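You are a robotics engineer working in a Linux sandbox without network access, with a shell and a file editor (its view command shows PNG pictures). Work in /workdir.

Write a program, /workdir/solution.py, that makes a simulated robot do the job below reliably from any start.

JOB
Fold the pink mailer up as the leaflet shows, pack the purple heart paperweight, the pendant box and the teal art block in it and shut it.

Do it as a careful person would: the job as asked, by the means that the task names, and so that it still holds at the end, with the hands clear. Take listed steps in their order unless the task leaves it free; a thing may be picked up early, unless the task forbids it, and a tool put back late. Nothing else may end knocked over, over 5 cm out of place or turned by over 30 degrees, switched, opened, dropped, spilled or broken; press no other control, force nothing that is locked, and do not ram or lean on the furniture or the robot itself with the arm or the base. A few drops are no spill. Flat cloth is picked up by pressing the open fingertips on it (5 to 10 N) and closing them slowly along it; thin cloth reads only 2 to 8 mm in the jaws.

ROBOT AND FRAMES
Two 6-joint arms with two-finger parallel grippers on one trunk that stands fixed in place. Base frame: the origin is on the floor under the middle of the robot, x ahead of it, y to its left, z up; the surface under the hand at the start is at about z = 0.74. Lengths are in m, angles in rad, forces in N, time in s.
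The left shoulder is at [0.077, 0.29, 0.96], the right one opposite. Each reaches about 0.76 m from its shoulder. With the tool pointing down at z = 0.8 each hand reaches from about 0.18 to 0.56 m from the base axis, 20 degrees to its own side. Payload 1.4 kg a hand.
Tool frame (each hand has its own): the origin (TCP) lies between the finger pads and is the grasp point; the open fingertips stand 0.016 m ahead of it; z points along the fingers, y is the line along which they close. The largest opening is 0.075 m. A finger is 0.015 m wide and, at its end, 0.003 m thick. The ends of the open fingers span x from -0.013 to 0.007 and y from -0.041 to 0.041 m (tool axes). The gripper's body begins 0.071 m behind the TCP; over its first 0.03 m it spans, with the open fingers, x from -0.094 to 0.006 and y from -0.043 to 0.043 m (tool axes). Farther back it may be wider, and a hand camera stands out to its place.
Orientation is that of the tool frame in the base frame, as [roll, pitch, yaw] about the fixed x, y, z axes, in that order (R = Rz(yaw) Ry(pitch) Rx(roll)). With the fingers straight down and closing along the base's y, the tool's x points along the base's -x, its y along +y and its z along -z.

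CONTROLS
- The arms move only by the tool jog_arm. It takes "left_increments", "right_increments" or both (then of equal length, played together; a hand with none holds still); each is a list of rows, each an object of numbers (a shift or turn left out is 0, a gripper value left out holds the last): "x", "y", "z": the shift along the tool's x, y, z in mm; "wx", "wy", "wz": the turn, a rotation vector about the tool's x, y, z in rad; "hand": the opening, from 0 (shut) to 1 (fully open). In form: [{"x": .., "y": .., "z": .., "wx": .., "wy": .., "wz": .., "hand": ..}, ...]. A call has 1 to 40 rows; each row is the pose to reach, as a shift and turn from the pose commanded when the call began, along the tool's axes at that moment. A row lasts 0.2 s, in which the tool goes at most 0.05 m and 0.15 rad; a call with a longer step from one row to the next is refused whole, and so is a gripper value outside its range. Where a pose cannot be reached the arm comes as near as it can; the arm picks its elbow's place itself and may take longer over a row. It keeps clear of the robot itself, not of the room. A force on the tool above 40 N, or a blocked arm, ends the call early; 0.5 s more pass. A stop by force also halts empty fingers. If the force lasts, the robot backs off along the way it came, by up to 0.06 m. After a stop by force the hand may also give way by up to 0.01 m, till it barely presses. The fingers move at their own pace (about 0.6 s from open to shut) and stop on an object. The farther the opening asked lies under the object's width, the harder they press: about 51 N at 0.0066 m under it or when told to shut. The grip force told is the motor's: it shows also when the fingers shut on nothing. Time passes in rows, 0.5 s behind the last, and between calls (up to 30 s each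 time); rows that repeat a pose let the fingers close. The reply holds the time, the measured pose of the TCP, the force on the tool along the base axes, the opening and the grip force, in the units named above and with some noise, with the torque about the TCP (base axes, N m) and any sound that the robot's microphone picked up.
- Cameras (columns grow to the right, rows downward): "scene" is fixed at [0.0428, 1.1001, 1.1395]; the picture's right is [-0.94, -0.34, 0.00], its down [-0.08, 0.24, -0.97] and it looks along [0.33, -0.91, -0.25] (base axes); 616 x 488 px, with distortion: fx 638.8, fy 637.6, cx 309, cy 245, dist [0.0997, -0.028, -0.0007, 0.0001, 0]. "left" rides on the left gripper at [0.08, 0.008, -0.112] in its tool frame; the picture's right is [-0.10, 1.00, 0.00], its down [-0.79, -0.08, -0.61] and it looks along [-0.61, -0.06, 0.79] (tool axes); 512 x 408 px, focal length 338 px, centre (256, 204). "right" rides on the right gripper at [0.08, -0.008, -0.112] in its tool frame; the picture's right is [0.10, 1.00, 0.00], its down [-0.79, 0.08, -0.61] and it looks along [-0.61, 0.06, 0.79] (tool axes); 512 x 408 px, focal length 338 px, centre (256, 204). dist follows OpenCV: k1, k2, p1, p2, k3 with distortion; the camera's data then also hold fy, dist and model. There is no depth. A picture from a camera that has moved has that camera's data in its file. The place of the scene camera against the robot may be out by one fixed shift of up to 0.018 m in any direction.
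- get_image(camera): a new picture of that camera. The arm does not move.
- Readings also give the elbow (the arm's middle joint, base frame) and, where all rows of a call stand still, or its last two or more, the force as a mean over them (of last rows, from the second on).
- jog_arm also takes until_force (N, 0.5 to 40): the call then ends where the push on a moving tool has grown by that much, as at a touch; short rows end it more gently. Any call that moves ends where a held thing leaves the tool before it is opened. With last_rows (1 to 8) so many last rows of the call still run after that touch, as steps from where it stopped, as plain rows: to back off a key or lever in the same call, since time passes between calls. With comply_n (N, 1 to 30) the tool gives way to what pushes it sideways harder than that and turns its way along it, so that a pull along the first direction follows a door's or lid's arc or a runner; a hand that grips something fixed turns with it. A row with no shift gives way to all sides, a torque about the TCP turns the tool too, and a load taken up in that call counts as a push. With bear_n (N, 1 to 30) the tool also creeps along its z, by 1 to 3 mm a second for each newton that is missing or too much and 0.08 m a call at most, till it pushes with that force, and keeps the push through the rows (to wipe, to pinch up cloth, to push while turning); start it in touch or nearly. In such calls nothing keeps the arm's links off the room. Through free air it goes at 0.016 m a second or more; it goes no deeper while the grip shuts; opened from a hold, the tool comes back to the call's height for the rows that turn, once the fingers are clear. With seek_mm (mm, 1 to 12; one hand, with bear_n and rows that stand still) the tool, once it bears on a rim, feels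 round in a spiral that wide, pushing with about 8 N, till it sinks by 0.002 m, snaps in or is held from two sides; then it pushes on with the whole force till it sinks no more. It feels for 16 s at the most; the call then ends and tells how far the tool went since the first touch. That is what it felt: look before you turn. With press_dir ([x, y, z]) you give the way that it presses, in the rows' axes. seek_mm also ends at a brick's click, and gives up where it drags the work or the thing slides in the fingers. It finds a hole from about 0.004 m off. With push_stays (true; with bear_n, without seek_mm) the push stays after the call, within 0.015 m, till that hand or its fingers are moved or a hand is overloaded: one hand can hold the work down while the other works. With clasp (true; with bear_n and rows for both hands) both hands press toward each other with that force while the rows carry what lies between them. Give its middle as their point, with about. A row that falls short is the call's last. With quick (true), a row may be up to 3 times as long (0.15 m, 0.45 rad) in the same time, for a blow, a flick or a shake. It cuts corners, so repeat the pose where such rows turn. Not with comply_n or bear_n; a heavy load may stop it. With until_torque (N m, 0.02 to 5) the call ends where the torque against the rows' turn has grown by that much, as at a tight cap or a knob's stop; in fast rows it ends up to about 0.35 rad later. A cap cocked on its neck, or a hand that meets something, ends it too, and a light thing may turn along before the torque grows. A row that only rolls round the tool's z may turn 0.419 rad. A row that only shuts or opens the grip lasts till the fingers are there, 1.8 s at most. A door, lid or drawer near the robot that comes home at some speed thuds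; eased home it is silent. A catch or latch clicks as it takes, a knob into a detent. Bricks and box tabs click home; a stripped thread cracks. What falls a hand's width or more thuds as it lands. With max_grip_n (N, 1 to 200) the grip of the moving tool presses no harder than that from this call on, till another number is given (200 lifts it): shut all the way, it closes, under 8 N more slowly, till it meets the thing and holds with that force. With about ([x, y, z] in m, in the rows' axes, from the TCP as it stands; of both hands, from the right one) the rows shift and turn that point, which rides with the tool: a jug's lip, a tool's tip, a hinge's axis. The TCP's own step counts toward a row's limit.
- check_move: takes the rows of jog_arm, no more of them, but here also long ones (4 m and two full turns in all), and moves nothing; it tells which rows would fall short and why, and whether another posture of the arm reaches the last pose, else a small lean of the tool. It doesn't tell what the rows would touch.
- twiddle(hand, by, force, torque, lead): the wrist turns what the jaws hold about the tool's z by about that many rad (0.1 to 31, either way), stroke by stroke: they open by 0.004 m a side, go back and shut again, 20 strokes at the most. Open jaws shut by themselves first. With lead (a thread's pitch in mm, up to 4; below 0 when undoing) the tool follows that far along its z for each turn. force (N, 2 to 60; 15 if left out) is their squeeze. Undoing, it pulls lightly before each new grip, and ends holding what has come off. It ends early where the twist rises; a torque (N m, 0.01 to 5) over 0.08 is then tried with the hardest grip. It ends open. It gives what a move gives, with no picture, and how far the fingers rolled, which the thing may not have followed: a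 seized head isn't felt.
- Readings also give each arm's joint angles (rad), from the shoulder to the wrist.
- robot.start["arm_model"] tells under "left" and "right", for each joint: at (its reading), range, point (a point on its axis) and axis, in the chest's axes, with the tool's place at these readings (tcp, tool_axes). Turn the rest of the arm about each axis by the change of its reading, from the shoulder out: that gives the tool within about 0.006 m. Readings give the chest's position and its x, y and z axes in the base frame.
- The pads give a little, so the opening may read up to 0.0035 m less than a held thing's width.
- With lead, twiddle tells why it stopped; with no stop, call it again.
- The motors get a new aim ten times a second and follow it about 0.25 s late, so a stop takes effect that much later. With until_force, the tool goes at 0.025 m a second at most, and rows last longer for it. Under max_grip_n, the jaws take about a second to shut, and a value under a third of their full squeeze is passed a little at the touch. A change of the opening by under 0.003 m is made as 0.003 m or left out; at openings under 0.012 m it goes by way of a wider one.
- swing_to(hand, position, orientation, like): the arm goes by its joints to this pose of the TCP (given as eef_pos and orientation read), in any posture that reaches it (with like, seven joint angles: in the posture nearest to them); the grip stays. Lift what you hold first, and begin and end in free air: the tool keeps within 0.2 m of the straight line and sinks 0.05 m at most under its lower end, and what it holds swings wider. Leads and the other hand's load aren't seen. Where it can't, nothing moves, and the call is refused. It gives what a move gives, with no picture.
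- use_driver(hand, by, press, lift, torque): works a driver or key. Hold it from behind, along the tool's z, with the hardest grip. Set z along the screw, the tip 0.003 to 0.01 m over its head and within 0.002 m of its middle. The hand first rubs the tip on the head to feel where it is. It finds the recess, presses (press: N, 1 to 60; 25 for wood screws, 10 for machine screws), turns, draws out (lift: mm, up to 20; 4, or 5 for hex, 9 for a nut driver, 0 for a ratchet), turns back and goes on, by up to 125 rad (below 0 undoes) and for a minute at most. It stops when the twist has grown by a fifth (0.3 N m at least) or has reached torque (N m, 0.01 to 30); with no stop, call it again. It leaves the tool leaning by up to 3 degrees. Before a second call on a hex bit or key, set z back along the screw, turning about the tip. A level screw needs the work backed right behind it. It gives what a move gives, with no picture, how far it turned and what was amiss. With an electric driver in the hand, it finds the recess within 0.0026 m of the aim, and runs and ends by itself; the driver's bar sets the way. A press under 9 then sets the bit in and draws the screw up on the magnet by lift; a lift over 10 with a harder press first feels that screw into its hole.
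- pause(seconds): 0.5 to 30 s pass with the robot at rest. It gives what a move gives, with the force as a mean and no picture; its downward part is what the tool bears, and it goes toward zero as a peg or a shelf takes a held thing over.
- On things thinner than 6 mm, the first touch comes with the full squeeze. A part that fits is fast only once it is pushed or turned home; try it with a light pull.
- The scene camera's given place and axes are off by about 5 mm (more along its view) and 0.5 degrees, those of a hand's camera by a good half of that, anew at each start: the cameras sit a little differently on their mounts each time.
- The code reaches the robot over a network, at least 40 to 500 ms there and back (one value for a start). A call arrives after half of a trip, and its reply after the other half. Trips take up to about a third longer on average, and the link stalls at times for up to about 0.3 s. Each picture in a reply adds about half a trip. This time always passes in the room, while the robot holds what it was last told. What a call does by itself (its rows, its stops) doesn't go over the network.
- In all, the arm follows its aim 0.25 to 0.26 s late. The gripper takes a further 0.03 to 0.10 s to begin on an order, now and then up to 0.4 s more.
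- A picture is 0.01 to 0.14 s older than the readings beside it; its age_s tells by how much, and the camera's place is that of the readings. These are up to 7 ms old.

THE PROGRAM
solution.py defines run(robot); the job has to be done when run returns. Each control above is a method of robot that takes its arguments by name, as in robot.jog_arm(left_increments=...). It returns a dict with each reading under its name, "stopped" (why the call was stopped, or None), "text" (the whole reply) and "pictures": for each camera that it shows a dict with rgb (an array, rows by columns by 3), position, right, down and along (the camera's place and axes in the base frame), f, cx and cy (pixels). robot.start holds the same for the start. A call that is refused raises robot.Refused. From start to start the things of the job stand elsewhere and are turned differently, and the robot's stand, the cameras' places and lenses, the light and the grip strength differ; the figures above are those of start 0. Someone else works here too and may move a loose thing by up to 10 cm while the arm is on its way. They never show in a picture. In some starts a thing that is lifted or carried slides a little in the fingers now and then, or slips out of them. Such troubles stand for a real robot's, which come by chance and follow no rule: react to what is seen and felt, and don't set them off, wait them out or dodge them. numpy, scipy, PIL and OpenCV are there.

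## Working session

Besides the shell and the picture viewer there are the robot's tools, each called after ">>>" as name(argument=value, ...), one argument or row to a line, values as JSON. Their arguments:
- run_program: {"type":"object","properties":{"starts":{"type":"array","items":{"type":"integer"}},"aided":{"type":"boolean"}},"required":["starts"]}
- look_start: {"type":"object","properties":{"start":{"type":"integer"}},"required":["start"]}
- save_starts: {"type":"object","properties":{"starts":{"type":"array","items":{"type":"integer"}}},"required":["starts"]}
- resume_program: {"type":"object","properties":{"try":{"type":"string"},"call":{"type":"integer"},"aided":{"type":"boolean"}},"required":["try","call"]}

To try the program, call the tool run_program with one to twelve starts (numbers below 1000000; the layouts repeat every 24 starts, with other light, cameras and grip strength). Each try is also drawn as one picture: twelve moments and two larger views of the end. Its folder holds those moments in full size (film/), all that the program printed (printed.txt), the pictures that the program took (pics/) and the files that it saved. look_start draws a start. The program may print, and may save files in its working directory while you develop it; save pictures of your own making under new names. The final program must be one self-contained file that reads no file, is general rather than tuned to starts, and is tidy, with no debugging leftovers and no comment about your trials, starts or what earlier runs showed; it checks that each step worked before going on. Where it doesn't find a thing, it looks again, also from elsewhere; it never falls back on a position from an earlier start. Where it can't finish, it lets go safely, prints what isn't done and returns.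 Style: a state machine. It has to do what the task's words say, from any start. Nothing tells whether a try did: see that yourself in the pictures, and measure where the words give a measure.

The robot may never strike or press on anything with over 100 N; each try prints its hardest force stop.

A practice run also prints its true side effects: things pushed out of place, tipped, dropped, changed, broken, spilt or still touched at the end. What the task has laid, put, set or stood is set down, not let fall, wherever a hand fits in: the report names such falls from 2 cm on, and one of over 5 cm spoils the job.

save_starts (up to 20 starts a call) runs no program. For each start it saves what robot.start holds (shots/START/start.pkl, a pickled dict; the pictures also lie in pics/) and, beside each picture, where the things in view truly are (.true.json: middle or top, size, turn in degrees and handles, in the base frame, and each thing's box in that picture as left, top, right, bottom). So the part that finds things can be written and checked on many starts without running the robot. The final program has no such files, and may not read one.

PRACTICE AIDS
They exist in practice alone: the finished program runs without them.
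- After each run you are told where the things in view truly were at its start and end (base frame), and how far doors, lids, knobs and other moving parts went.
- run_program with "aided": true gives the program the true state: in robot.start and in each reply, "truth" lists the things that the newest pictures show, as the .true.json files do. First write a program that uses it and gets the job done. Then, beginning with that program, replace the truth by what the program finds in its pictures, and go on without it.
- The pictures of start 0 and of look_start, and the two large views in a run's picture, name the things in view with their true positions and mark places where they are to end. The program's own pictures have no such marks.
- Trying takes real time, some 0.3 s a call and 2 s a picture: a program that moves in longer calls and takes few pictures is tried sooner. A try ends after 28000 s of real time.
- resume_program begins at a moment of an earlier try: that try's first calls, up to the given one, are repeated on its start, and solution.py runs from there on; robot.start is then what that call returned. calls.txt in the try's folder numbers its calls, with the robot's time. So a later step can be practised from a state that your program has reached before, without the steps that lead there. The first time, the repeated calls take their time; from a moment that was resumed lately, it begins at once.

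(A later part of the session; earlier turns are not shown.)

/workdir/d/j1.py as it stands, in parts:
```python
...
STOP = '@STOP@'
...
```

>>> run_program(
  starts=[1,5,14],
  aided=true,
)

```text
start 1: the program ran to its end; ended at 924 s after 463 calls; force stops 0; side effects: none; picture: runs/071_start1/film.png
truly, at the start (base frame, m): pink mailer middle [0.47, -0.022, 0.741], turned -97.0 degrees; purple heart paperweight middle [0.373, 0.234, 0.748], turned 162.0 degrees; pink mailer inside top [0.474, -0.023, 0.743], turned -97.0 degrees; pendant box middle [0.624, 0.162, 0.748], turned 97.0 degrees; teal art block middle [0.36, -0.284, 0.748], turned 119.0 degrees; pink mailer right front ear middle [0.378, -0.119, 0.741], turned to -0.0 degrees (shut 90.0, open 0.0); pink mailer left front ear middle [0.405, 0.094, 0.741], turned to -0.0 degrees (shut 90.0, open 0.0); pink mailer front wall middle [0.39, -0.012, 0.741], turned to 0.0 degrees (shut 90.0, open 0.0); pink mailer right outer wall middle [0.455, -0.139, 0.741], turned to -0.0 degrees (shut 90.0, open 0.0); pink mailer right wall top middle [0.451, -0.171, 0.741], turned to -0.0 degrees (shut 90.0, open 0.0); pink mailer right inner wall middle [0.447, -0.202, 0.741], turned to -0.0 degrees (shut 90.0, open 0.0); pink mailer left outer wall middle [0.484, 0.094, 0.741], turned to -0.0 degrees (shut 90.0, open 0.0); pink mailer left wall top middle [0.488, 0.126, 0.741], turned to -0.0 degrees (shut 90.0, open 0.0); pink mailer left inner wall middle [0.492, 0.158, 0.741], turned to -0.0 degrees (shut 90.0, open 0.0); pink mailer right back ear middle [0.535, -0.139, 0.741], turned to 0.0 degrees (shut 90.0, open 0.0); pink mailer back wall middle [0.55, -0.032, 0.741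], turned to -0.0 degrees (shut 90.0, open 0.0)
truly, at the end (base frame, m): pink mailer middle [0.423, -0.002, 0.741], turned -91.0 degrees; purple heart paperweight middle [0.402, 0.037, 0.751], turned -137.0 degrees; pink mailer inside top [0.427, -0.002, 0.743], turned -91.0 degrees; pendant box middle [0.446, -0.026, 0.751], turned 179.0 degrees; teal art block middle [0.4, -0.029, 0.751], turned 178.0 degrees; pink mailer right lid wing middle [0.473, -0.102, 0.85], turned to 0.1 degrees (shut 90.0, open 0.0); pink mailer left lid wing middle [0.477, 0.095, 0.85], turned to 0.0 degrees (shut 90.0, open 0.0); pink mailer right wall top middle [0.421, -0.087, 0.8], turned to 76.5 degrees (shut 90.0, open 0.0); pink mailer left wall top middle [0.425, 0.083, 0.8], turned to 90.2 degrees (shut 90.0, open 0.0); pink mailer tuck flap middle [0.475, -0.004, 0.925], turned to -0.0 degrees (shut 90.0, open 0.0); pink mailer right outer wall middle [0.421, -0.091, 0.771], turned to 89.7 degrees (shut 90.0, open 0.0); pink mailer right inner wall middle [0.421, -0.084, 0.773], turned to 102.6 degrees (shut 90.0, open 0.0); pink mailer left outer wall middle [0.425, 0.086, 0.771], turned to 89.5 degrees (shut 90.0, open 0.0); pink mailer left inner wall middle [0.425, 0.079, 0.771], turned to 89.1 degrees (shut 90.0, open 0.0); pink mailer lid middle [0.475, -0.003, 0.849], turned to -0.0 degrees (shut 90.0, open 0.0); pink mailer front wall middle [0.371, -0.001, 0.77], turned to 89.5 degrees (shut 90.0, open 0.0)
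truly, parts that move: pink mailer right front ear turns from 90 (shut) to 0 (open) degrees: -0 at the start, -7.3 to 157.2 on the way, 89.5 at the end; pink mailer left front ear turns from 90 (shut) to 0 (open) degrees: -0 at the start, -7.3 to 159.2 on the way, 89.4 at the end; pink mailer front wall turns from 90 (shut) to 0 (open) degrees: 0 at the start, 0 to 138.3 on the way, 89.5 at the end; pink mailer right outer wall turns from 90 (shut) to 0 (open) degrees: -0 at the start, -0.1 to 90.4 on the way, 89.7 at the end; pink mailer right wall top turns from 90 (shut) to 0 (open) degrees: -0 at the start, -0 to 80.2 on the way, 76.5 at the end; pink mailer right inner wall turns from 90 (shut) to 0 (open) degrees: -0 at the start, -0 to 104.5 on the way, 102.6 at the end; pink mailer left outer wall turns from 90 (shut) to 0 (open) degrees: -0 at the start, -0.1 to 90.1 on the way, 89.5 at the end; pink mailer left wall top turns from 90 (shut) to 0 (open) degrees: -0 at the start, -0 to 91.2 on the way, 90.2 at the end
STOP 295 lock_side.side_wall.roll stopped in row 19 (right hand): the held thing left the tool; the commanded pose is now th
Trying to roll the right side wall over: stopped in row 19 (right hand): the held thing left the tool; the commanded pose is now the measured one
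STOP 335 lock_side.side_wall.roll stopped in row 19 (left hand): the held thing left the tool; the commanded pose is now the
Trying to roll the left side wall over: stopped in row 19 (left hand): the held thing left the tool; the commanded pose is now the measured one
Trying to pack the teal art block: no way to move the teal art block
Trying to pack the teal art block: no way to move the teal art block
Trying to pack the teal art block: no way to move the teal art block
Stopped: could not pack the teal art block. Not done: pack the teal art block; fold the right wing in; fold the left wing in; fold the tuck flap; shut the lid

start 5: the program ran to its end; ended at 608 s after 311 calls; force stops 1, the hardest at 40 N; side effects: none; picture: runs/071_start5/film.png
truly, at the start (base frame, m): pink mailer middle [0.28, 0.03, 0.741], turned -96.0 degrees; purple heart paperweight middle [0.25, 0.289, 0.748], turned 17.0 degrees; pink mailer inside top [0.284, 0.029, 0.743], turned -96.0 degrees; pendant box middle [0.528, 0.16, 0.748], turned -102.0 degrees; teal art block middle [0.398, -0.298, 0.748], turned -91.0 degrees; pink mailer right back ear middle [0.347, -0.086, 0.741], turned to 0.0 degrees (shut 90.0, open 0.0); pink mailer right wall top middle [0.264, -0.119, 0.741], turned to -0.0 degrees (shut 90.0, open 0.0); pink mailer left wall top middle [0.297, 0.179, 0.741], turned to -0.0 degrees (shut 90.0, open 0.0); pink mailer left inner wall middle [0.3, 0.21, 0.741], turned to -0.0 degrees (shut 90.0, open 0.0); pink mailer right outer wall middle [0.268, -0.087, 0.741], turned to -0.0 degrees (shut 90.0, open 0.0); pink mailer right inner wall middle [0.261, -0.151, 0.741], turned to -0.0 degrees (shut 90.0, open 0.0); pink mailer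 left back ear middle [0.371, 0.128, 0.741], turned to 0.0 degrees (shut 90.0, open 0.0); pink mailer left outer wall middle [0.293, 0.146, 0.741], turned to -0.0 degrees (shut 90.0, open 0.0); pink mailer right lid wing middle [0.428, -0.085, 0.741], turned to 0.0 degrees (shut 90.0, open 0.0); pink mailer left lid wing middle [0.45, 0.11, 0.741], turned to 0.0 degrees (shut 90.0, open 0.0); pink mailer left front ear middle [0.213, 0.145, 0.741], turned to -0.0 degrees (shut 90.0, open 0.0)
truly, at the end (base frame, m): pink mailer middle [0.431, 0.013, 0.741], turned -94.0 degrees; purple heart paperweight middle [0.25, 0.289, 0.748], turned 17.0 degrees; pink mailer inside top [0.435, 0.013, 0.743], turned -94.0 degrees; pendant box middle [0.62, 0.187, 0.748], turned -77.0 degrees; teal art block middle [0.426, -0.363, 0.748], turned -100.0 degrees; pink mailer left front ear middle [0.374, 0.121, 0.769], turned to -33.1 degrees (shut 90.0, open 0.0); pink mailer right front ear middle [0.396, -0.068, 0.769], turned to 93.9 degrees (shut 90.0, open 0.0); pink mailer right inner wall middle [0.418, -0.168, 0.742], turned to -0.0 degrees (shut 90.0, open 0.0); pink mailer right wall top middle [0.42, -0.136, 0.742], turned to -0.0 degrees (shut 90.0, open 0.0); pink mailer left wall top middle [0.442, 0.162, 0.742], turned to -0.1 degrees (shut 90.0, open 0.0); pink mailer left outer wall middle [0.439, 0.13, 0.742], turned to 0.3 degrees (shut 90.0, open 0.0); pink mailer left inner wall middle [0.444, 0.194, 0.742], turned to -0.0 degrees (shut 90.0, open 0.0); pink mailer right outer wall middle [0.423, -0.104, 0.742], turned to 0.3 degrees (shut 90.0, open 0.0); pink mailer front wall middle [0.379, 0.017, 0.77], turned to 89.3 degrees (shut 90.0, open 0.0);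 pink mailer right back ear middle [0.486, -0.081, 0.775], turned to 78.2 degrees (shut 90.0, open 0.0); pink mailer left back ear middle [0.498, 0.093, 0.776], turned to 91.1 degrees (shut 90.0, open 0.0)
truly, parts that move: pink mailer right back ear turns from 90 (shut) to 0 (open) degrees: 0 at the start, -0.1 to 132.6 on the way, 78.2 at the end; pink mailer right wall top turns from 90 (shut) to 0 (open) degrees: -0 at the start, -0 to -0 on the way, -0 at the end; pink mailer left wall top turns from 90 (shut) to 0 (open) degrees: -0 at the start, -0.1 to -0 on the way, -0.1 at the end; pink mailer left inner wall turns from 90 (shut) to 0 (open) degrees: -0 at the start, -0 to -0 on the way, -0 at the end; pink mailer right outer wall turns from 90 (shut) to 0 (open) degrees: -0 at the start, -0 to 0.4 on the way, 0.3 at the end; pink mailer right inner wall turns from 90 (shut) to 0 (open) degrees: -0 at the start, -0 to -0 on the way, -0 at the end; pink mailer left back ear turns from 90 (shut) to 0 (open) degrees: 0 at the start, -0.1 to 160.4 on the way, 91.1 at the end; pink mailer left outer wall turns from 90 (shut) to 0 (open) degrees: -0 at the start, -0 to 0.4 on the way, 0.3 at the end
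STOP 124 front_wall.stand_up.pry stopped in row 5 (right hand): the force on the tool passed its limit at 40 N (the reading
Trying to stand the front wall up: stopped in row 5 (right hand): the force on the tool passed its limit at 40 N (the readings are from after the stop); the commanded pose is now the measured one
Stopped: could not fold the left front ear in. Not done: fold the left front ear in; roll the right side wall over; roll the left side wall over; pack the purple heart paperweight; pack the pendant box; pack the teal art block; fold the right wing in; fold the left wing in; fold the tuck flap; shut the lid

start 14: the program ran to its end; ended at 115 s after 116 calls; force stops 0; side effects: none; picture: runs/071_start14/film.png
truly, at the start (base frame, m): pink mailer middle [0.467, 0.013, 0.741], turned 123.0 degrees; purple heart paperweight middle [0.429, 0.232, 0.748], turned -171.0 degrees; pink mailer inside top [0.463, 0.011, 0.743], turned 123.0 degrees; pendant box middle [0.684, 0.107, 0.748], turned 132.0 degrees; teal art block middle [0.471, -0.484, 0.748], turned 168.0 degrees; pink mailer left lid wing middle [0.385, -0.156, 0.741], turned to 0.0 degrees (shut 90.0, open 0.0); pink mailer right back ear middle [0.342, 0.061, 0.741], turned to 0.0 degrees (shut 90.0, open 0.0); pink mailer right inner wall middle [0.369, 0.166, 0.741], turned to 0.0 degrees (shut 90.0, open 0.0); pink mailer right wall top middle [0.386, 0.139, 0.741], turned to -0.0 degrees (shut 90.0, open 0.0); pink mailer right outer wall middle [0.403, 0.112, 0.741], turned to -0.0 degrees (shut 90.0, open 0.0); pink mailer lid middle [0.332, -0.073, 0.741], turned to -0.0 degrees (shut 90.0, open 0.0); pink mailer tuck flap middle [0.269, -0.113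, 0.741], turned to -0.0 degrees (shut 90.0, open 0.0); pink mailer left back ear middle [0.458, -0.12, 0.741], turned to 0.0 degrees (shut 90.0, open 0.0); pink mailer right lid wing middle [0.279, 0.009, 0.741], turned to 0.0 degrees (shut 90.0, open 0.0); pink mailer back wall middle [0.399, -0.03, 0.741], turned to -0.0 degrees (shut 90.0, open 0.0); pink mailer right front ear middle [0.475, 0.146, 0.741], turned to -0.0 degrees (shut 90.0, open 0.0)
truly, at the end (base frame, m): pink mailer middle [0.467, 0.013, 0.741], turned 123.0 degrees; purple heart paperweight middle [0.429, 0.232, 0.748], turned -171.0 degrees; pink mailer inside top [0.463, 0.011, 0.743], turned 123.0 degrees; pendant box middle [0.684, 0.107, 0.748], turned 132.0 degrees; teal art block middle [0.471, -0.484, 0.748], turned 168.0 degrees; pink mailer right inner wall middle [0.369, 0.166, 0.741], turned to 0.0 degrees (shut 90.0, open 0.0); pink mailer right wall top middle [0.386, 0.139, 0.741], turned to -0.0 degrees (shut 90.0, open 0.0); pink mailer right outer wall middle [0.403, 0.112, 0.741], turned to -0.0 degrees (shut 90.0, open 0.0); pink mailer right back ear middle [0.342, 0.061, 0.741], turned to 0.0 degrees (shut 90.0, open 0.0); pink mailer right front ear middle [0.475, 0.146, 0.741], turned to -0.0 degrees (shut 90.0, open 0.0); pink mailer right lid wing middle [0.279, 0.009, 0.741], turned to 0.0 degrees (shut 90.0, open 0.0); gold paste cup middle [0.41, 0.39, 0.768], turned -40.0 degrees; pink mailer back wall middle [0.399, -0.03, 0.741], turned to -0.0 degrees (shut 90.0, open 0.0); pink mailer front wall middle [0.534, 0.056, 0.741], turned to 0.0 degrees (shut 90.0, open 0.0); pink mailer lid middle [0.332, -0.073, 0.741], turned to -0.0 degrees (shut 90.0, open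 0.0); pink mailer left lid wing middle [0.385, -0.156, 0.741], turned to 0.0 degrees (shut 90.0, open 0.0)
truly, parts that move: pink mailer left lid wing turns from 90 (shut) to 0 (open) degrees: 0 at the start, 0 to 0 on the way, 0 at the end; pink mailer right back ear turns from 90 (shut) to 0 (open) degrees: 0 at the start, 0 to 0 on the way, 0 at the end; pink mailer right inner wall turns from 90 (shut) to 0 (open) degrees: 0 at the start, 0 to 0 on the way, 0 at the end; pink mailer right wall top turns from 90 (shut) to 0 (open) degrees: -0 at the start, -0 to -0 on the way, -0 at the end; pink mailer right outer wall turns from 90 (shut) to 0 (open) degrees: -0 at the start, -0 to -0 on the way, -0 at the end; pink mailer lid turns from 90 (shut) to 0 (open) degrees: -0 at the start, -0 to -0 on the way, -0 at the end; pink mailer tuck flap turns from 90 (shut) to 0 (open) degrees: -0 at the start, -0 to -0 on the way, -0 at the end; pink mailer left back ear turns from 90 (shut) to 0 (open) degrees: 0 at the start, 0 to 0 on the way, 0 at the end
Trying to move the purple heart paperweight out of the way: no way to move the purple heart paperweight
Trying to move the purple heart paperweight out of the way: no way to move the purple heart paperweight
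Trying to move the purple heart paperweight out of the way: no way to move the purple heart paperweight
Trying to move the purple heart paperweight out of the way: no way to move the purple heart paperweight
Trying to move the purple heart paperweight out of the way: no way to move the purple heart paperweight
Stopped: could not move the purple heart paperweight out of the way. Not done: stand the front wall up; fold the left back ear in; stand the back wall up; fold the right back ear in; fold the right front ear in; fold the left front ear in; roll the right side wall over; roll the left side wall over; pack the purple heart paperweight; pack the pendant box; pack the teal art block; fold the right wing in; fold the left wing in; fold the tuck flap; shut the lid
```

```bash
cd /workdir && cat > tr.sh <<'E'
#!/bin/bash
# tr.sh run start [from-mark-regex to-mark-regex]
f=runs/$(printf %03d $1)_start$2/trace.txt
if [ -z "$3" ]; then grep -E 'MARK|BELIEF|STOP|heard|SEQ|survey' $f | sed -E 's/ +/ /g' | cut -c1-200; else
awk "/MARK $3/{p=1} p{print} p&&/MARK ${4:-zzz}/{if(n++>0||\"$3\"!=\"${4:-zzz}\")exit}" $f | grep -v 'inspect.look | $\|pause | $' | sed -E 's/right_back_ear\.|raise_back_wall\.|<lambda>\.|lock_side\.|side_wall\.|front_ear\.|stand_up\.//g; s/ +/ /g' | cut -c1-${W:-170}; fi
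E
./tr.sh 71 1; ./tr.sh 71 5
```

```text
MARK find_mailer1 0
 # survey 20 [3. 4. 4. 4. 5. 6. 2. 3. 3. 4. 2. 3. 6. 4. 5. 2. 3. 2. 3. 2.] [array([ 0.3, -0.6, -0.4, 0.5, 0.9, -1.1, 0.8, -0.6, -0.2, 0.6, -0.1, -0.3, -0.3, -0.1, -0.5, 0.2, -0.5, 0.6]), array([ 0.6, 
 # BELIEF [472. -19. -97.] tip=0 [None, [623, 167, 6], None] cpu 6
MARK find_things_to_pack1 48
 # BELIEF [471. -18. -97.] tip=0 [[372, 226, -152], [623, 165, 5], [361, -282, -150]] cpu 2
MARK move_heart1 72
 # BELIEF [471. -18. -97.] tip=0 [[515, 280, -93], [623, 166, 4], [361, -282, -150]] cpu 1
MARK move_pendant1 91
 # BELIEF [471. -19. -97.] tip=0 [[515, 280, -93], [617, 186, 10], [361, -282, -150]] cpu 1
MARK move_teal1 110
 # BELIEF [471. -19. -97.] tip=0 [[515, 280, -93], [616, 186, 10], [425, -365, 80]] cpu 1
MARK slide_blank1 129
 # BELIEF [423. -1. -92.] tip=0 [[515, 280, -93], [617, 186, -166], [425, -365, 80]] cpu 1
MARK front1 141
 # BELIEF [426. 2. -94.] front=86 tip=0 [[515, 280, -93], [617, 189, 12], [425, -365, 80]] cpu 2
MARK left_back_ear1 162
 # BELIEF [426. 2. -94.] front=86 back earL=103 tip=0 [[515, 280, -93], [616, 186, 10], [425, -365, 80]] cpu 3
MARK back1 183
 # BELIEF [427. 7. -94.] front=86 back=42 tip=0 [[515, 280, -93], [617, 188, 14], [425, -365, 80]] cpu 3
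MARK right_back_ear1 217
 # BELIEF [430. 9. -94.] front=79 back=35 back earR=79 tip=0 [[515, 280, -93], [617, 186, 12], [425, -365, 80]] cpu 4
MARK right_front_ear1 233
 # BELIEF [433. 6. -94.] front=80 back=36 front earR=94 back earR=78 tip=0 [[515, 280, -93], [615, 186, 10], [425, -365, 80]] cpu 4
MARK left_front_ear1 249
 # BELIEF [436. 8. -94.] front=81 back=37 front earR=94 back earR=79 front earL=97 tip=0 [[515, 280, -93], [616, 186, -168], [425, -365, 80]] cpu 4
MARK slide_mailer_back1 265
 # BELIEF [420. -2. -90.] front=85 back=38 front earR=95 back earR=78 outerR=-4 topR=5 innerR=4 front earL=98 tip=0 [[515, 280, -93], [616, 186, -168], [425, -365, 80]] cpu 3
MARK roll_right_side1 277
 295 607 lock_side.side_wall.roll | feR=89 oR=90 tR=76 iR=103 beR=90 M=423,-3,-89,t1 STOP stopped in row 19 (right hand): the held thing left the tool; the commanded pose is now the measured one |r [ 
 # BELIEF [423. -1. -89.] front=85 back=82 front earR=95 back earR=78 topR=58 innerR=118 front earL=96 tip=0 [[515, 280, -93], [616, 188, 12], [425, -365, 80]] cpu 6
MARK roll_right_side2 305
 316 653 lock_side.side_wall.seat | tR=80 iR=100 M=419,-1,-91,t0 heard: click |r [82 -8 12] d[-2 4 3] g9.6/6 F7
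 # BELIEF [421. 3. -90.] front earR=94 back earR=86 topR=59 innerR=119 front earL=98 tip=0 [[515, 280, -93], [616, 188, 12], [425, -365, 80]] cpu 5
MARK roll_left_side1 326
 335 697 lock_side.side_wall.roll | feL=89 oL=90 iL=99 tL=80 M=422,-2,-91,t0 STOP stopped in row 19 (left hand): the held thing left the tool; the commanded pose is now the measured one |l [-86 -13 17
 # BELIEF [424. 2. -91.] front earR=94 back earR=86 topR=59 innerR=119 front earL=94 topL=56 innerL=121 tip=0 [[515, 280, -93], [617, 187, -166], [425, -365, 80]] cpu 4
MARK roll_left_side2 345
 351 733 lock_side.side_wall.reroll | M=422,-4,-91,t0 heard: click |l [-82 -13 22] d[-1 -1 0] g18.3/0 F1
 # BELIEF [424. 1. -91.] front earR=94 back earR=86 topR=59 innerR=119 front earL=94 topL=57 innerL=120 tip=0 [[515, 280, -93], [615, 187, 12], [425, -365, 80]] cpu 4
MARK pack_heart1 392
 # BELIEF [423. 2. -90.] front earR=94 back earR=86 topR=59 innerR=119 front earL=94 topL=57 innerL=120 tip=0 [[401, 47, 41, 'P'], [616, 187, 12], [425, -365, 80]] cpu 1
MARK pack_pendant1 409
 # BELIEF [424. 2. -91.] front earR=94 back earR=86 topR=59 innerR=119 front earL=94 topL=57 innerL=120 tip=0 [[401, 47, 41, 'P'], [447, -24, 92, 'P'], [425, -365, 80]] cpu 1
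MARK pack_teal1 426
 # BELIEF [424. 1. -91.] front earR=94 back earR=86 topR=59 innerR=119 front earL=94 topL=57 innerL=120 tip=0 [[401, 47, 41, 'P'], [447, -24, 92, 'P'], [407, -25, -1]] cpu 1
MARK pack_teal2 443
 # BELIEF [425. 1. -91.] front earR=94 back earR=86 topR=59 innerR=119 front earL=94 topL=57 innerL=120 tip=0 [[401, 47, 41, 'P'], [447, -24, 92, 'P'], [407, -25, -1]] cpu 1
MARK pack_teal3 449
 # BELIEF [425. -0. -91.] front earR=94 back earR=86 topR=59 innerR=119 front earL=94 topL=57 innerL=120 tip=0 [[401, 47, 41, 'P'], [447, -24, 92, 'P'], [407, -25, -1]] cpu 1
MARK pack_teal4 455
 # BELIEF [424. 1. -91.] front earR=94 back earR=86 topR=59 innerR=119 front earL=94 topL=57 innerL=120 tip=0 [[401, 47, 41, 'P'], [447, -24, 92, 'P'], [407, -25, -1]] cpu 1
MARK end 463
SEQ find_mailer find_things_to_pack move_heart move_pendant move_teal slide_blank front left_back_ear back right_back_ear right_front_ear left_front_ear slide_mailer_back roll_right_side roll_right_si
MARK find_mailer1 0
 # survey 18 [ 7. 5. 2. 9. 6. 4. 3. 4. 3. 6. 4. 1. 1. 5. 22. 11. 2. 2.] [array([ 1.2, -0.1, -0. , -0.3, 1.7, 0.3, 0.6, -1.4, -0.7, -0.5, -0.2, -0. , -1.3, -0.8, -0.1, 0.9, 0.9, 1. ]), array([ 1. , 1.9
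 # BELIEF [277. 30. -96.] tip=0 [[240, 304, 77], [524, 159, -12], None] cpu 6
MARK find_things_to_pack1 44
 # BELIEF [277. 29. -96.] tip=0 [[241, 304, 68], [524, 161, -12], [396, -300, 0]] cpu 2
MARK move_pendant1 68
 # BELIEF [277. 29. -96.] tip=0 [[241, 303, 65], [614, 187, 12], [396, -300, 0]] cpu 1
MARK move_teal1 87
 # BELIEF [278. 30. -96.] tip=0 [[241, 303, 66], [614, 188, -168], [425, -365, -10]] cpu 1
MARK slide_blank1 106
 # BELIEF [410. 2. -91.] tip=0 [[240, 303, 66], [615, 187, -166], [425, -365, -10]] cpu 1
MARK front1 118
 124 143 front_wall.stand_up.pry | M=413,4,-92,t0 STOP stopped in row 5 (right hand): the force on the tool passed its limit at 40 N (the readings are from after the stop); the commanded pose is now t
 # BELIEF [410. 4. -92.] tip=0 [[241, 303, 69], [616, 188, 12], [425, -365, -10]] cpu 2
MARK front2 132
 # BELIEF [412. 6. -94.] front=98 tip=0 [[240, 302, 66], [615, 189, -168], [425, -365, -10]] cpu 2
MARK left_back_ear1 158
 # BELIEF [412. 6. -94.] front=98 back earL=95 tip=0 [[241, 302, 67], [614, 188, 12], [425, -365, -10]] cpu 3
MARK back1 179
 # BELIEF [415. 8. -96.] front=99 back=43 tip=0 [[241, 302, 70], [614, 190, 15], [425, -365, -10]] cpu 3
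MARK right_back_ear1 213
 # BELIEF [423. 8. -95.] front=94 back=36 front earR=-3 back earR=78 front earL=-7 tip=0 [[240, 303, 72], [614, 188, 14], [425, -365, -10]] cpu 4
MARK right_front_ear1 229
 # BELIEF [431. 10. -96.] back=38 back earR=76 front earL=-15 tip=0 [[240, 303, 70], [613, 187, 12], [425, -365, -10]] cpu 4
MARK left_front_ear1 245
 # BELIEF [430. 9. -95.] back=38 front earR=96 back earR=78 front earL=-4 tip=0 [[241, 301, 73], [614, 187, 14], [425, -365, -10]] cpu 4
MARK left_front_ear2 261
 # BELIEF [429. 11. -95.] back=37 front earR=94 back earR=77 tip=0 [[242, 300, 66], [614, 188, 12], [425, -365, -10]] cpu 4
MARK left_front_ear3 277
 # BELIEF [429. 13. -94.] front=95 back=38 front earR=96 back earR=77 front earL=-13 tip=0 [[241, 301, 70], [614, 187, 13], [425, -365, -10]] cpu 4
MARK left_front_ear4 293
 # BELIEF [428. 11. -94.] front=95 back=37 front earR=98 back earR=78 front earL=-12 tip=0 [[243, 302, 72], [614, 187, 12], [425, -365, -10]] cpu 4
MARK end 311
SEQ find_mailer find_things_to_pack move_pendant move_teal slide_blank front front left_back_ear back right_back_ear right_front_ear left_front_ear left_front_ear left_front_ear left_front_ear
```

View /workdir/runs/071_start1/film.png

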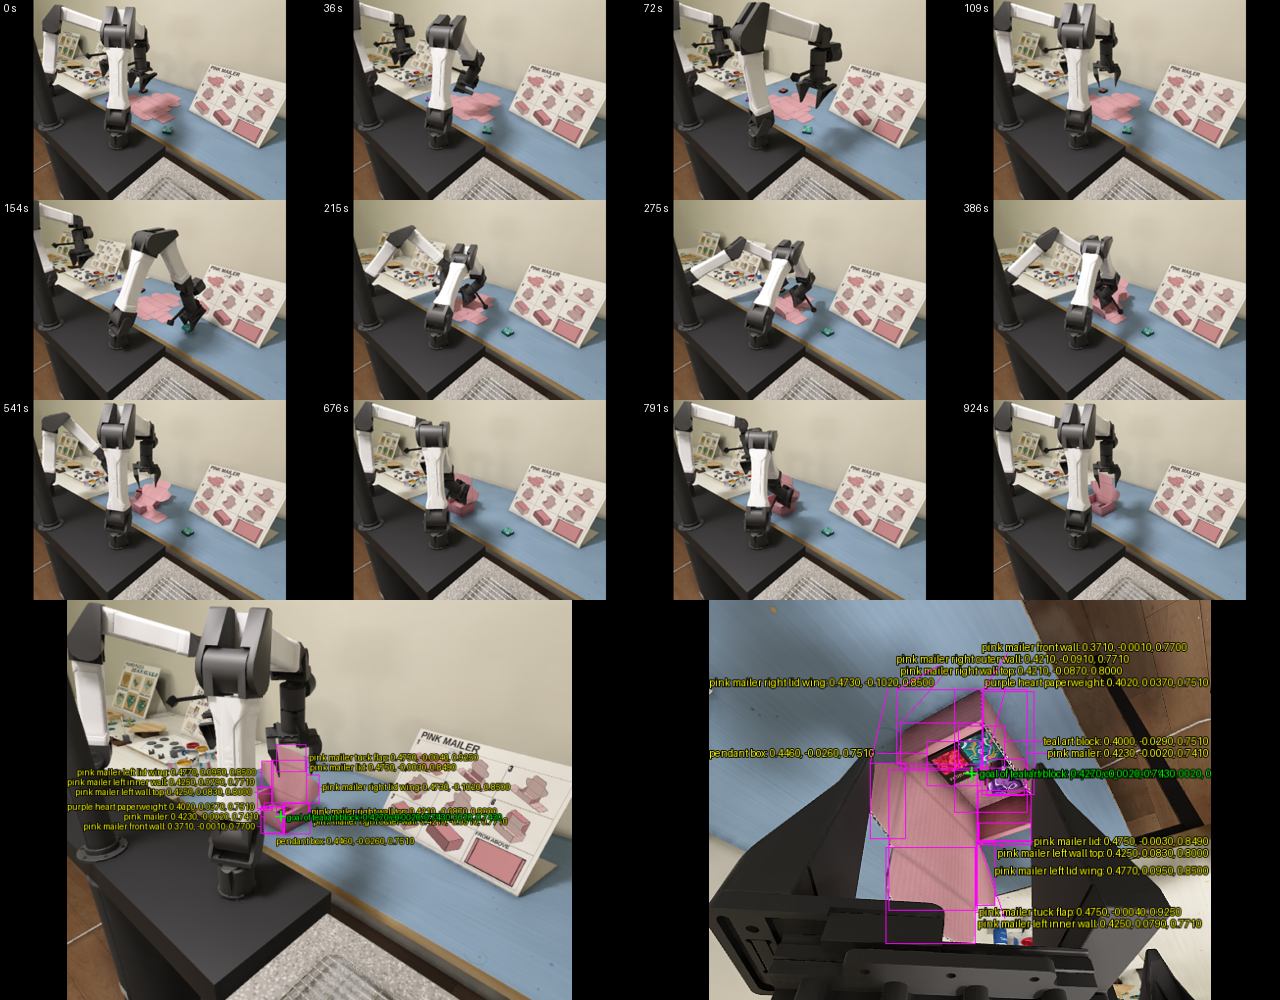

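```bash
cd /workdir && ./tr.sh 71 1 roll_right_side1 pack_pendant1
```

```text
MARK roll_right_side1 277
 278 562 ratchet.hold_back_wall.pinch | |l [-82 62 81] d[3 1 3] g34.8/0 F0
 279 564 ratchet.hold_back_wall.pinch | |l [-83 61 46] d[ 2 -2 4] g34.8/0 F1
 280 566 ratchet.hold_back_wall.pinch.grip | M=420,-6,-90,t0 |l [-84 62 44] d[1 0 1] g2.0/59 F1
 281 569 ratchet.hold_back_wall.turn_back_wall | B=86 beL=89 M=420,-6,-89,t0 |l [-84 26 34] d[ 1 -1 -1] g2.0/59 F6
 283 580 ratchet.drop_back_wall.turn_back_wall | B=47 M=423,-6,-89,t0 |l [-85 56 46] d[0 1 2] g2.0/59 F1
 284 581 ratchet.drop_back_wall.let_go.grip | M=423,-6,-90,t0 |l [-86 54 44] d[-1 0 1] g29.9/0 F1
 285 582 ratchet.drop_back_wall.let_go | |l [-87 47 76] d[-2 0 -2] g29.9/0 F1
 286 584 hold_back_wall.pinch | |l [-85 55 80] d[0 2 1] g35.1/0 F3
 287 586 hold_back_wall.pinch | |l [-85 56 48] d[0 0 4] g35.1/0 F1
 288 588 hold_back_wall.pinch.grip | |l [-85 56 46] d[0 0 3] g2.0/59 F1
 289 590 hold_back_wall.turn_back_wall | B=90 M=423,-6,-90,t1 |l [-83 26 34] d[ 2 1 -1] g2.0/59 F5
 290 594 roll | |r [236 -12 17] d[-1 0 2] g0.0/41 F2
 291 596 roll | oL=6 M=424,-5,-89,t6 |l [-90 26 35] d[-1 1 0] g2.0/59 F1
 292 597 roll | M=424,-4,-89,t6 |r [196 -13 14] d[-1 -1 -1] g0.0/40 F2
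 293 599 roll | oR=9 tR=5 iR=4 oL=1 M=421,-4,-89,t0 |l [-86 22 34] d[-1 -3 0] g2.0/59 F8
 294 602 roll | oR=76 tR=21 iR=9 M=421,-5,-88,t0 |r [ 92 -13 109] d[ 0 -1 0] g0.0/40 F1
 295 607 roll | feR=89 oR=90 tR=76 iR=103 beR=90 M=423,-3,-89,t1 STOP stopped in row 19 (right hand): the held thing left the tool; the commanded pose is now the measured
 296 608 withdraw.free | |r [ 84 -10 20] d[0 0 0] g17.7/0 F1
 297 610 withdraw.free.grip | M=422,-3,-89,t1 |r [ 84 -10 20] d[0 0 0] g37.7/0 F1
 298 611 withdraw.free | |r [ 80 -42 81] d[-3 1 -1] g37.7/0 F1
 299 612 withdraw.free | |l [-87 23 34] d[0 0 0] g2.0/60 F1
 300 614 withdraw.free.grip | B=81 M=421,-4,-90,t0 |l [-87 22 33] d[-1 -1 -2] g22.0/0 F1
 301 615 withdraw.free | |l [-86 -31 74] d[-1 -2 -7] g22.0/0 F1
 302 618 inspect.rest | |r [162 -79 215] d[-1 -1 0] g74.8/0 F1
 303 622 inspect.rest | |l [-168 -78 214] d[-1 0 -1] g75.1/0 F2
 # BELIEF [423. -1. -89.] front=85 back=82 front earR=95 back earR=78 topR=58 innerR=118 front earL=96 tip=0 [[515, 280, -93], [616, 188, 12], [425, -365, 80]] cpu 6
MARK roll_right_side2 305
 306 631 hold_back_wall.pinch | |l [-88 4 64] d[-3 -5 -2] g35.1/0 F1
 307 632 hold_back_wall.pinch | |l [-89 24 35] d[-4 -7 -4] g35.1/0 F1
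 308 634 hold_back_wall.pinch.grip | M=421,-3,-90,t0 |l [-88 24 34] d[-3 -6 -5] g2.0/59 F0
 309 636 hold_back_wall.turn_back_wall | B=90 |l [-86 20 30] d[-1 -5 -5] g2.0/59 F7
 310 639 reroll | |r [117 -14 53] d[-1 -2 3] g74.8/0 F1
 311 641 reroll | |r [ 57 -13 53] d[-2 -1 0] g74.8/0 F2
 312 646 reroll | beL=91 M=420,0,-91,t0 |r [ 81 -10 25] d[0 2 3] g18.0/0 F1
 313 647 seat.squeeze | iR=104 |r [ 81 -10 26] d[-1 2 0] g8.7/59 F2
 314 650 seat.squeeze.pause | M=420,-1,-91,t0
 315 651 seat | |r [ 81 -10 26] d[-3 2 0] g9.3/10 F2
 316 653 seat | tR=80 iR=100 M=419,-1,-91,t0 heard: click |r [82 -8 12] d[-2 4 3] g9.6/6 F7
 317 654 seat.let_go.grip | |r [ 86 -15 8] d[ 2 -3 -1] g30.4/0 F1
 318 656 seat.let_go | M=420,-1,-91,t0 |r [ 82 -44 72] d[-2 0 0] g30.4/0 F2
 319 659 rest | F=88 |r [164 -83 215] d[1 0 0] g75.1/0 F1
 320 660 free | |l [-89 20 29] d[-2 0 0] g2.0/59 F3
 321 661 free.grip | |l [-89 19 28] d[-1 -2 -1] g22.0/0 F1
 322 663 free | |l [-85 -34 74] d[ 2 -3 -3] g22.0/0 F3
 323 664 inspect.rest | |r [164 -83 215] d[1 0 0] g75.1/0 F1
 324 668 inspect.rest | |l [-169 -77 213] d[-2 1 -2] g75.1/0 F3
 # BELIEF [421. 3. -90.] front earR=94 back earR=86 topR=59 innerR=119 front earL=98 tip=0 [[515, 280, -93], [616, 188, 12], [425, -365, 80]] cpu 5
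MARK roll_left_side1 326
 327 676 pinch | |r [ 85 -34 80] d[0 0 3] g35.1/0 F1
 328 678 pinch | |r [87 9 38] d[ 2 -1 2] g35.1/0 F1
 329 680 pinch.grip | |r [86 11 38] d[1 1 2] g8.7/41 F0
 330 684 roll | |l [-239 -17 12] d[-2 -5 -2] g0.0/45 F2
 331 686 roll | M=420,-2,-90,t6 |r [90 12 38] d[1 2 2] g8.7/41 F2
 332 687 roll | |l [-197 -18 13] d[ 0 -6 -1] g0.0/45 F1
 333 688 roll | oL=7 iL=3 tL=4 M=420,-2,-91,t1 |r [84 11 40] d[-1 1 4] g8.7/41 F11
 334 692 roll | oL=81 iL=6 tL=7 |l [-94 -15 102] d[-2 -3 -8] g0.0/44 F1
 335 697 roll | feL=89 oL=90 iL=99 tL=80 M=422,-2,-91,t0 STOP stopped in row 19 (left hand): the held thing left the tool; the commanded pose is now the measured one |l [
 336 698 withdraw.free | M=422,-3,-91,t0 |r [86 11 38] d[ 1 -1 -1] g8.7/41 F0
 337 699 withdraw.free.grip | tR=78 M=421,-2,-91,t0 |r [86 10 37] d[ 0 -2 -1] g28.7/0 F0
 338 701 withdraw.free | |r [ 86 -44 82] d[ 0 -3 -3] g28.7/0 F2
 339 702 withdraw.free | |l [-86 -13 16] d[0 0 0] g18.3/0 F1
 340 704 withdraw.free.grip | |l [-86 -13 16] d[0 0 0] g38.3/0 F1
 341 705 withdraw.free | |l [-86 -45 78] d[ 0 -1 -1] g38.3/0 F2
 342 709 inspect.rest | |r [170 -78 215] d[2 0 0] g74.8/0 F1
 343 712 inspect.rest | |l [-161 -80 212] d[ 0 -1 -3] g75.1/0 F2
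 # BELIEF [424. 2. -91.] front earR=94 back earR=86 topR=59 innerR=119 front earL=94 topL=56 innerL=121 tip=0 [[515, 280, -93], [617, 187, -166], [425, -365, 80]] cpu 4
MARK roll_left_side2 345
 346 719 pinch | |r [ 83 -37 74] d[-2 -3 -3] g34.8/0 F2
 347 721 pinch | |r [87 7 33] d[ 2 -3 -3] g34.8/0 F2
 348 723 pinch.grip | iR=102 |r [85 7 34] d[ 0 -3 -2] g8.7/42 F1
 349 726 reroll | |l [-119 -16 48] d[-1 -4 -2] g75.1/0 F2
 350 729 reroll | |l [-58 -12 54] d[0 0 1] g75.1/0 F1
 351 733 reroll | M=422,-4,-91,t0 heard: click |l [-82 -13 22] d[-1 -1 0] g18.3/0 F1
 352 735 seat.squeeze | tL=82 |l [-84 -13 23] d[-2 -1 -3] g8.4/59 F1
 354 738 seat | M=422,-3,-91,t0 |l [-85 -13 23] d[-1 -1 -3] g9.3/10 F1
 355 740 seat | |l [-85 -13 23] d[-1 -1 -3] g9.3/10 F1
 356 741 seat | |l [-85 -13 23] d[-1 -1 -3] g9.3/10 F1
 357 742 seat | |l [-85 -13 23] d[-1 -1 -3] g9.3/10 F1
 358 744 seat | iL=94 tL=86 |l [-85 -11 10] d[-1 1 1] g9.3/6 F8
 359 746 seat | |l [-83 -14 23] d[-1 -2 -3] g18.3/0 F1
 360 748 seat.squeeze | |l [-83 -14 22] d[-1 -2 -4] g8.7/59 F2
 362 751 seat | M=421,-2,-91,t0 |l [-85 -14 23] d[-1 -2 -3] g9.3/13 F2
 363 752 seat | |l [-85 -14 23] d[-1 -2 -3] g9.3/13 F2
 364 754 seat | |l [-85 -14 23] d[-1 -2 -3] g9.3/13 F2
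 365 756 seat | iL=92 tL=89 M=421,-3,-91,t0 |l [-85 -12 12] d[-1 0 3] g9.3/12 F15
 366 757 seat | |l [-83 -13 22] d[-1 -1 -4] g18.3/0 F1
 367 759 seat.squeeze | |l [-83 -14 23] d[-1 -2 -3] g8.7/60 F1
 369 763 seat | |l [-85 -13 23] d[-1 -1 -3] g9.3/8 F2
 370 765 seat | |l [-85 -11 11] d[-1 1 2] g9.3/7 F9
 371 766 seat | |l [-83 -13 24] d[-1 -1 -2] g18.3/0 F1
 372 768 seat.squeeze | |l [-84 -13 24] d[-2 -1 -2] g8.7/59 F0
 374 771 seat | |l [-85 -13 24] d[-1 -1 -2] g9.3/9 F1
 375 773 seat | iL=90 tL=91 |l [-84 -10 12] d[0 2 3] g9.3/5 F6
 376 775 seat | |l [-85 -12 25] d[-3 0 -1] g18.3/0 F1
 377 777 seat.squeeze | M=421,-2,-91,t0 |l [-85 -13 26] d[-3 -1 0] g8.7/59 F0
 379 780 seat | |l [-86 -12 25] d[-2 0 -1] g9.3/16 F1
 380 782 seat | |l [-85 -12 25] d[-1 0 -1] g9.3/14 F1
 381 784 seat | M=421,-3,-91,t0 |l [-84 -10 14] d[0 2 5] g9.3/12 F15
 382 785 seat | M=422,-3,-91,t0 |l [-83 -12 26] d[-1 0 0] g18.3/0 F1
 383 786 seat.let_go.grip | |l [-82 -13 26] d[ 0 -1 0] g30.2/0 F1
 384 788 seat.let_go | |l [-81 -45 88] d[ 1 -1 0] g30.2/0 F2
 385 791 rest | M=422,-2,-91,t0 |l [-161 -83 216] d[0 1 1] g74.5/0 F1
 386 792 free | M=421,-2,-91,t0 |r [86 8 34] d[0 1 0] g8.7/42 F1
 387 794 free.grip | tR=76 |r [85 7 33] d[-1 0 -1] g28.7/0 F0
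 388 795 free | |r [ 84 -43 79] d[-1 -1 -3] g28.7/0 F2
 389 798 inspect.rest | |r [169 -81 213] d[ 1 -1 -2] g74.8/0 F1
 390 800 inspect.rest | |l [-162 -83 217] d[0 1 2] g74.5/0 F1
 # BELIEF [424. 1. -91.] front earR=94 back earR=86 topR=59 innerR=119 front earL=94 topL=57 innerL=120 tip=0 [[515, 280, -93], [615, 187, 12], [425, -365, 80]] cpu 4
MARK pack_heart1 392
 393 806 reach_for.park.swing.swing | 
 394 807 reach_for.park.swing.swing | 
 395 808 pack.reach_for.swing.swing | 
 396 810 pack.reach_for | |l [-283 54 70] d[-2 1 2] g74.5/0 F1
 397 0 pack.reach_for.look | 
 398 812 pack.carry | |l [-280 79 6] d[-1 -2 2] g74.5/0 F1
 399 814 pack.carry.grip purp=(507, 283, 748, -139.0, 0) | |l [-280 81 6] d[-1 -1 2] g47.0/40 F0
 400 820 pack.carry purp=(400, 36, 822, -137.0, 0) | |l [-33 -21 78] d[-1 1 0] g47.0/40 F1
 401 822 pack.carry purp=(399, 38, 774, -136.0, 0) | |l [-33 -23 30] d[-1 -1 1] g47.0/40 F1
 402 824 pack.carry purp=(400, 37, 751, -137.0, 0) | |l [-32 -22 7] d[0 0 2] g47.0/40 F1
 403 825 pack.carry.release.grip | |l [-33 -22 7] d[-1 0 2] g54.8/0 F1
 404 827 pack.carry.release | |l [-31 -35 31] d[ 1 0 -2] g54.8/0 F1
 405 828 pack.carry.release | |l [-30 -68 104] d[ 2 -1 -2] g54.8/0 F1
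 406 831 inspect.rest | |r [171 -80 215] d[3 0 0] g74.8/0 F1
 407 834 inspect.rest | |l [-161 -82 215] d[1 2 0] g74.8/0 F1
 # BELIEF [423. 2. -90.] front earR=94 back earR=86 topR=59 innerR=119 front earL=94 topL=57 innerL=120 tip=0 [[401, 47, 41, 'P'], [616, 187, 12], [425, -365, 80]] cpu 1
MARK pack_pendant1 409
```

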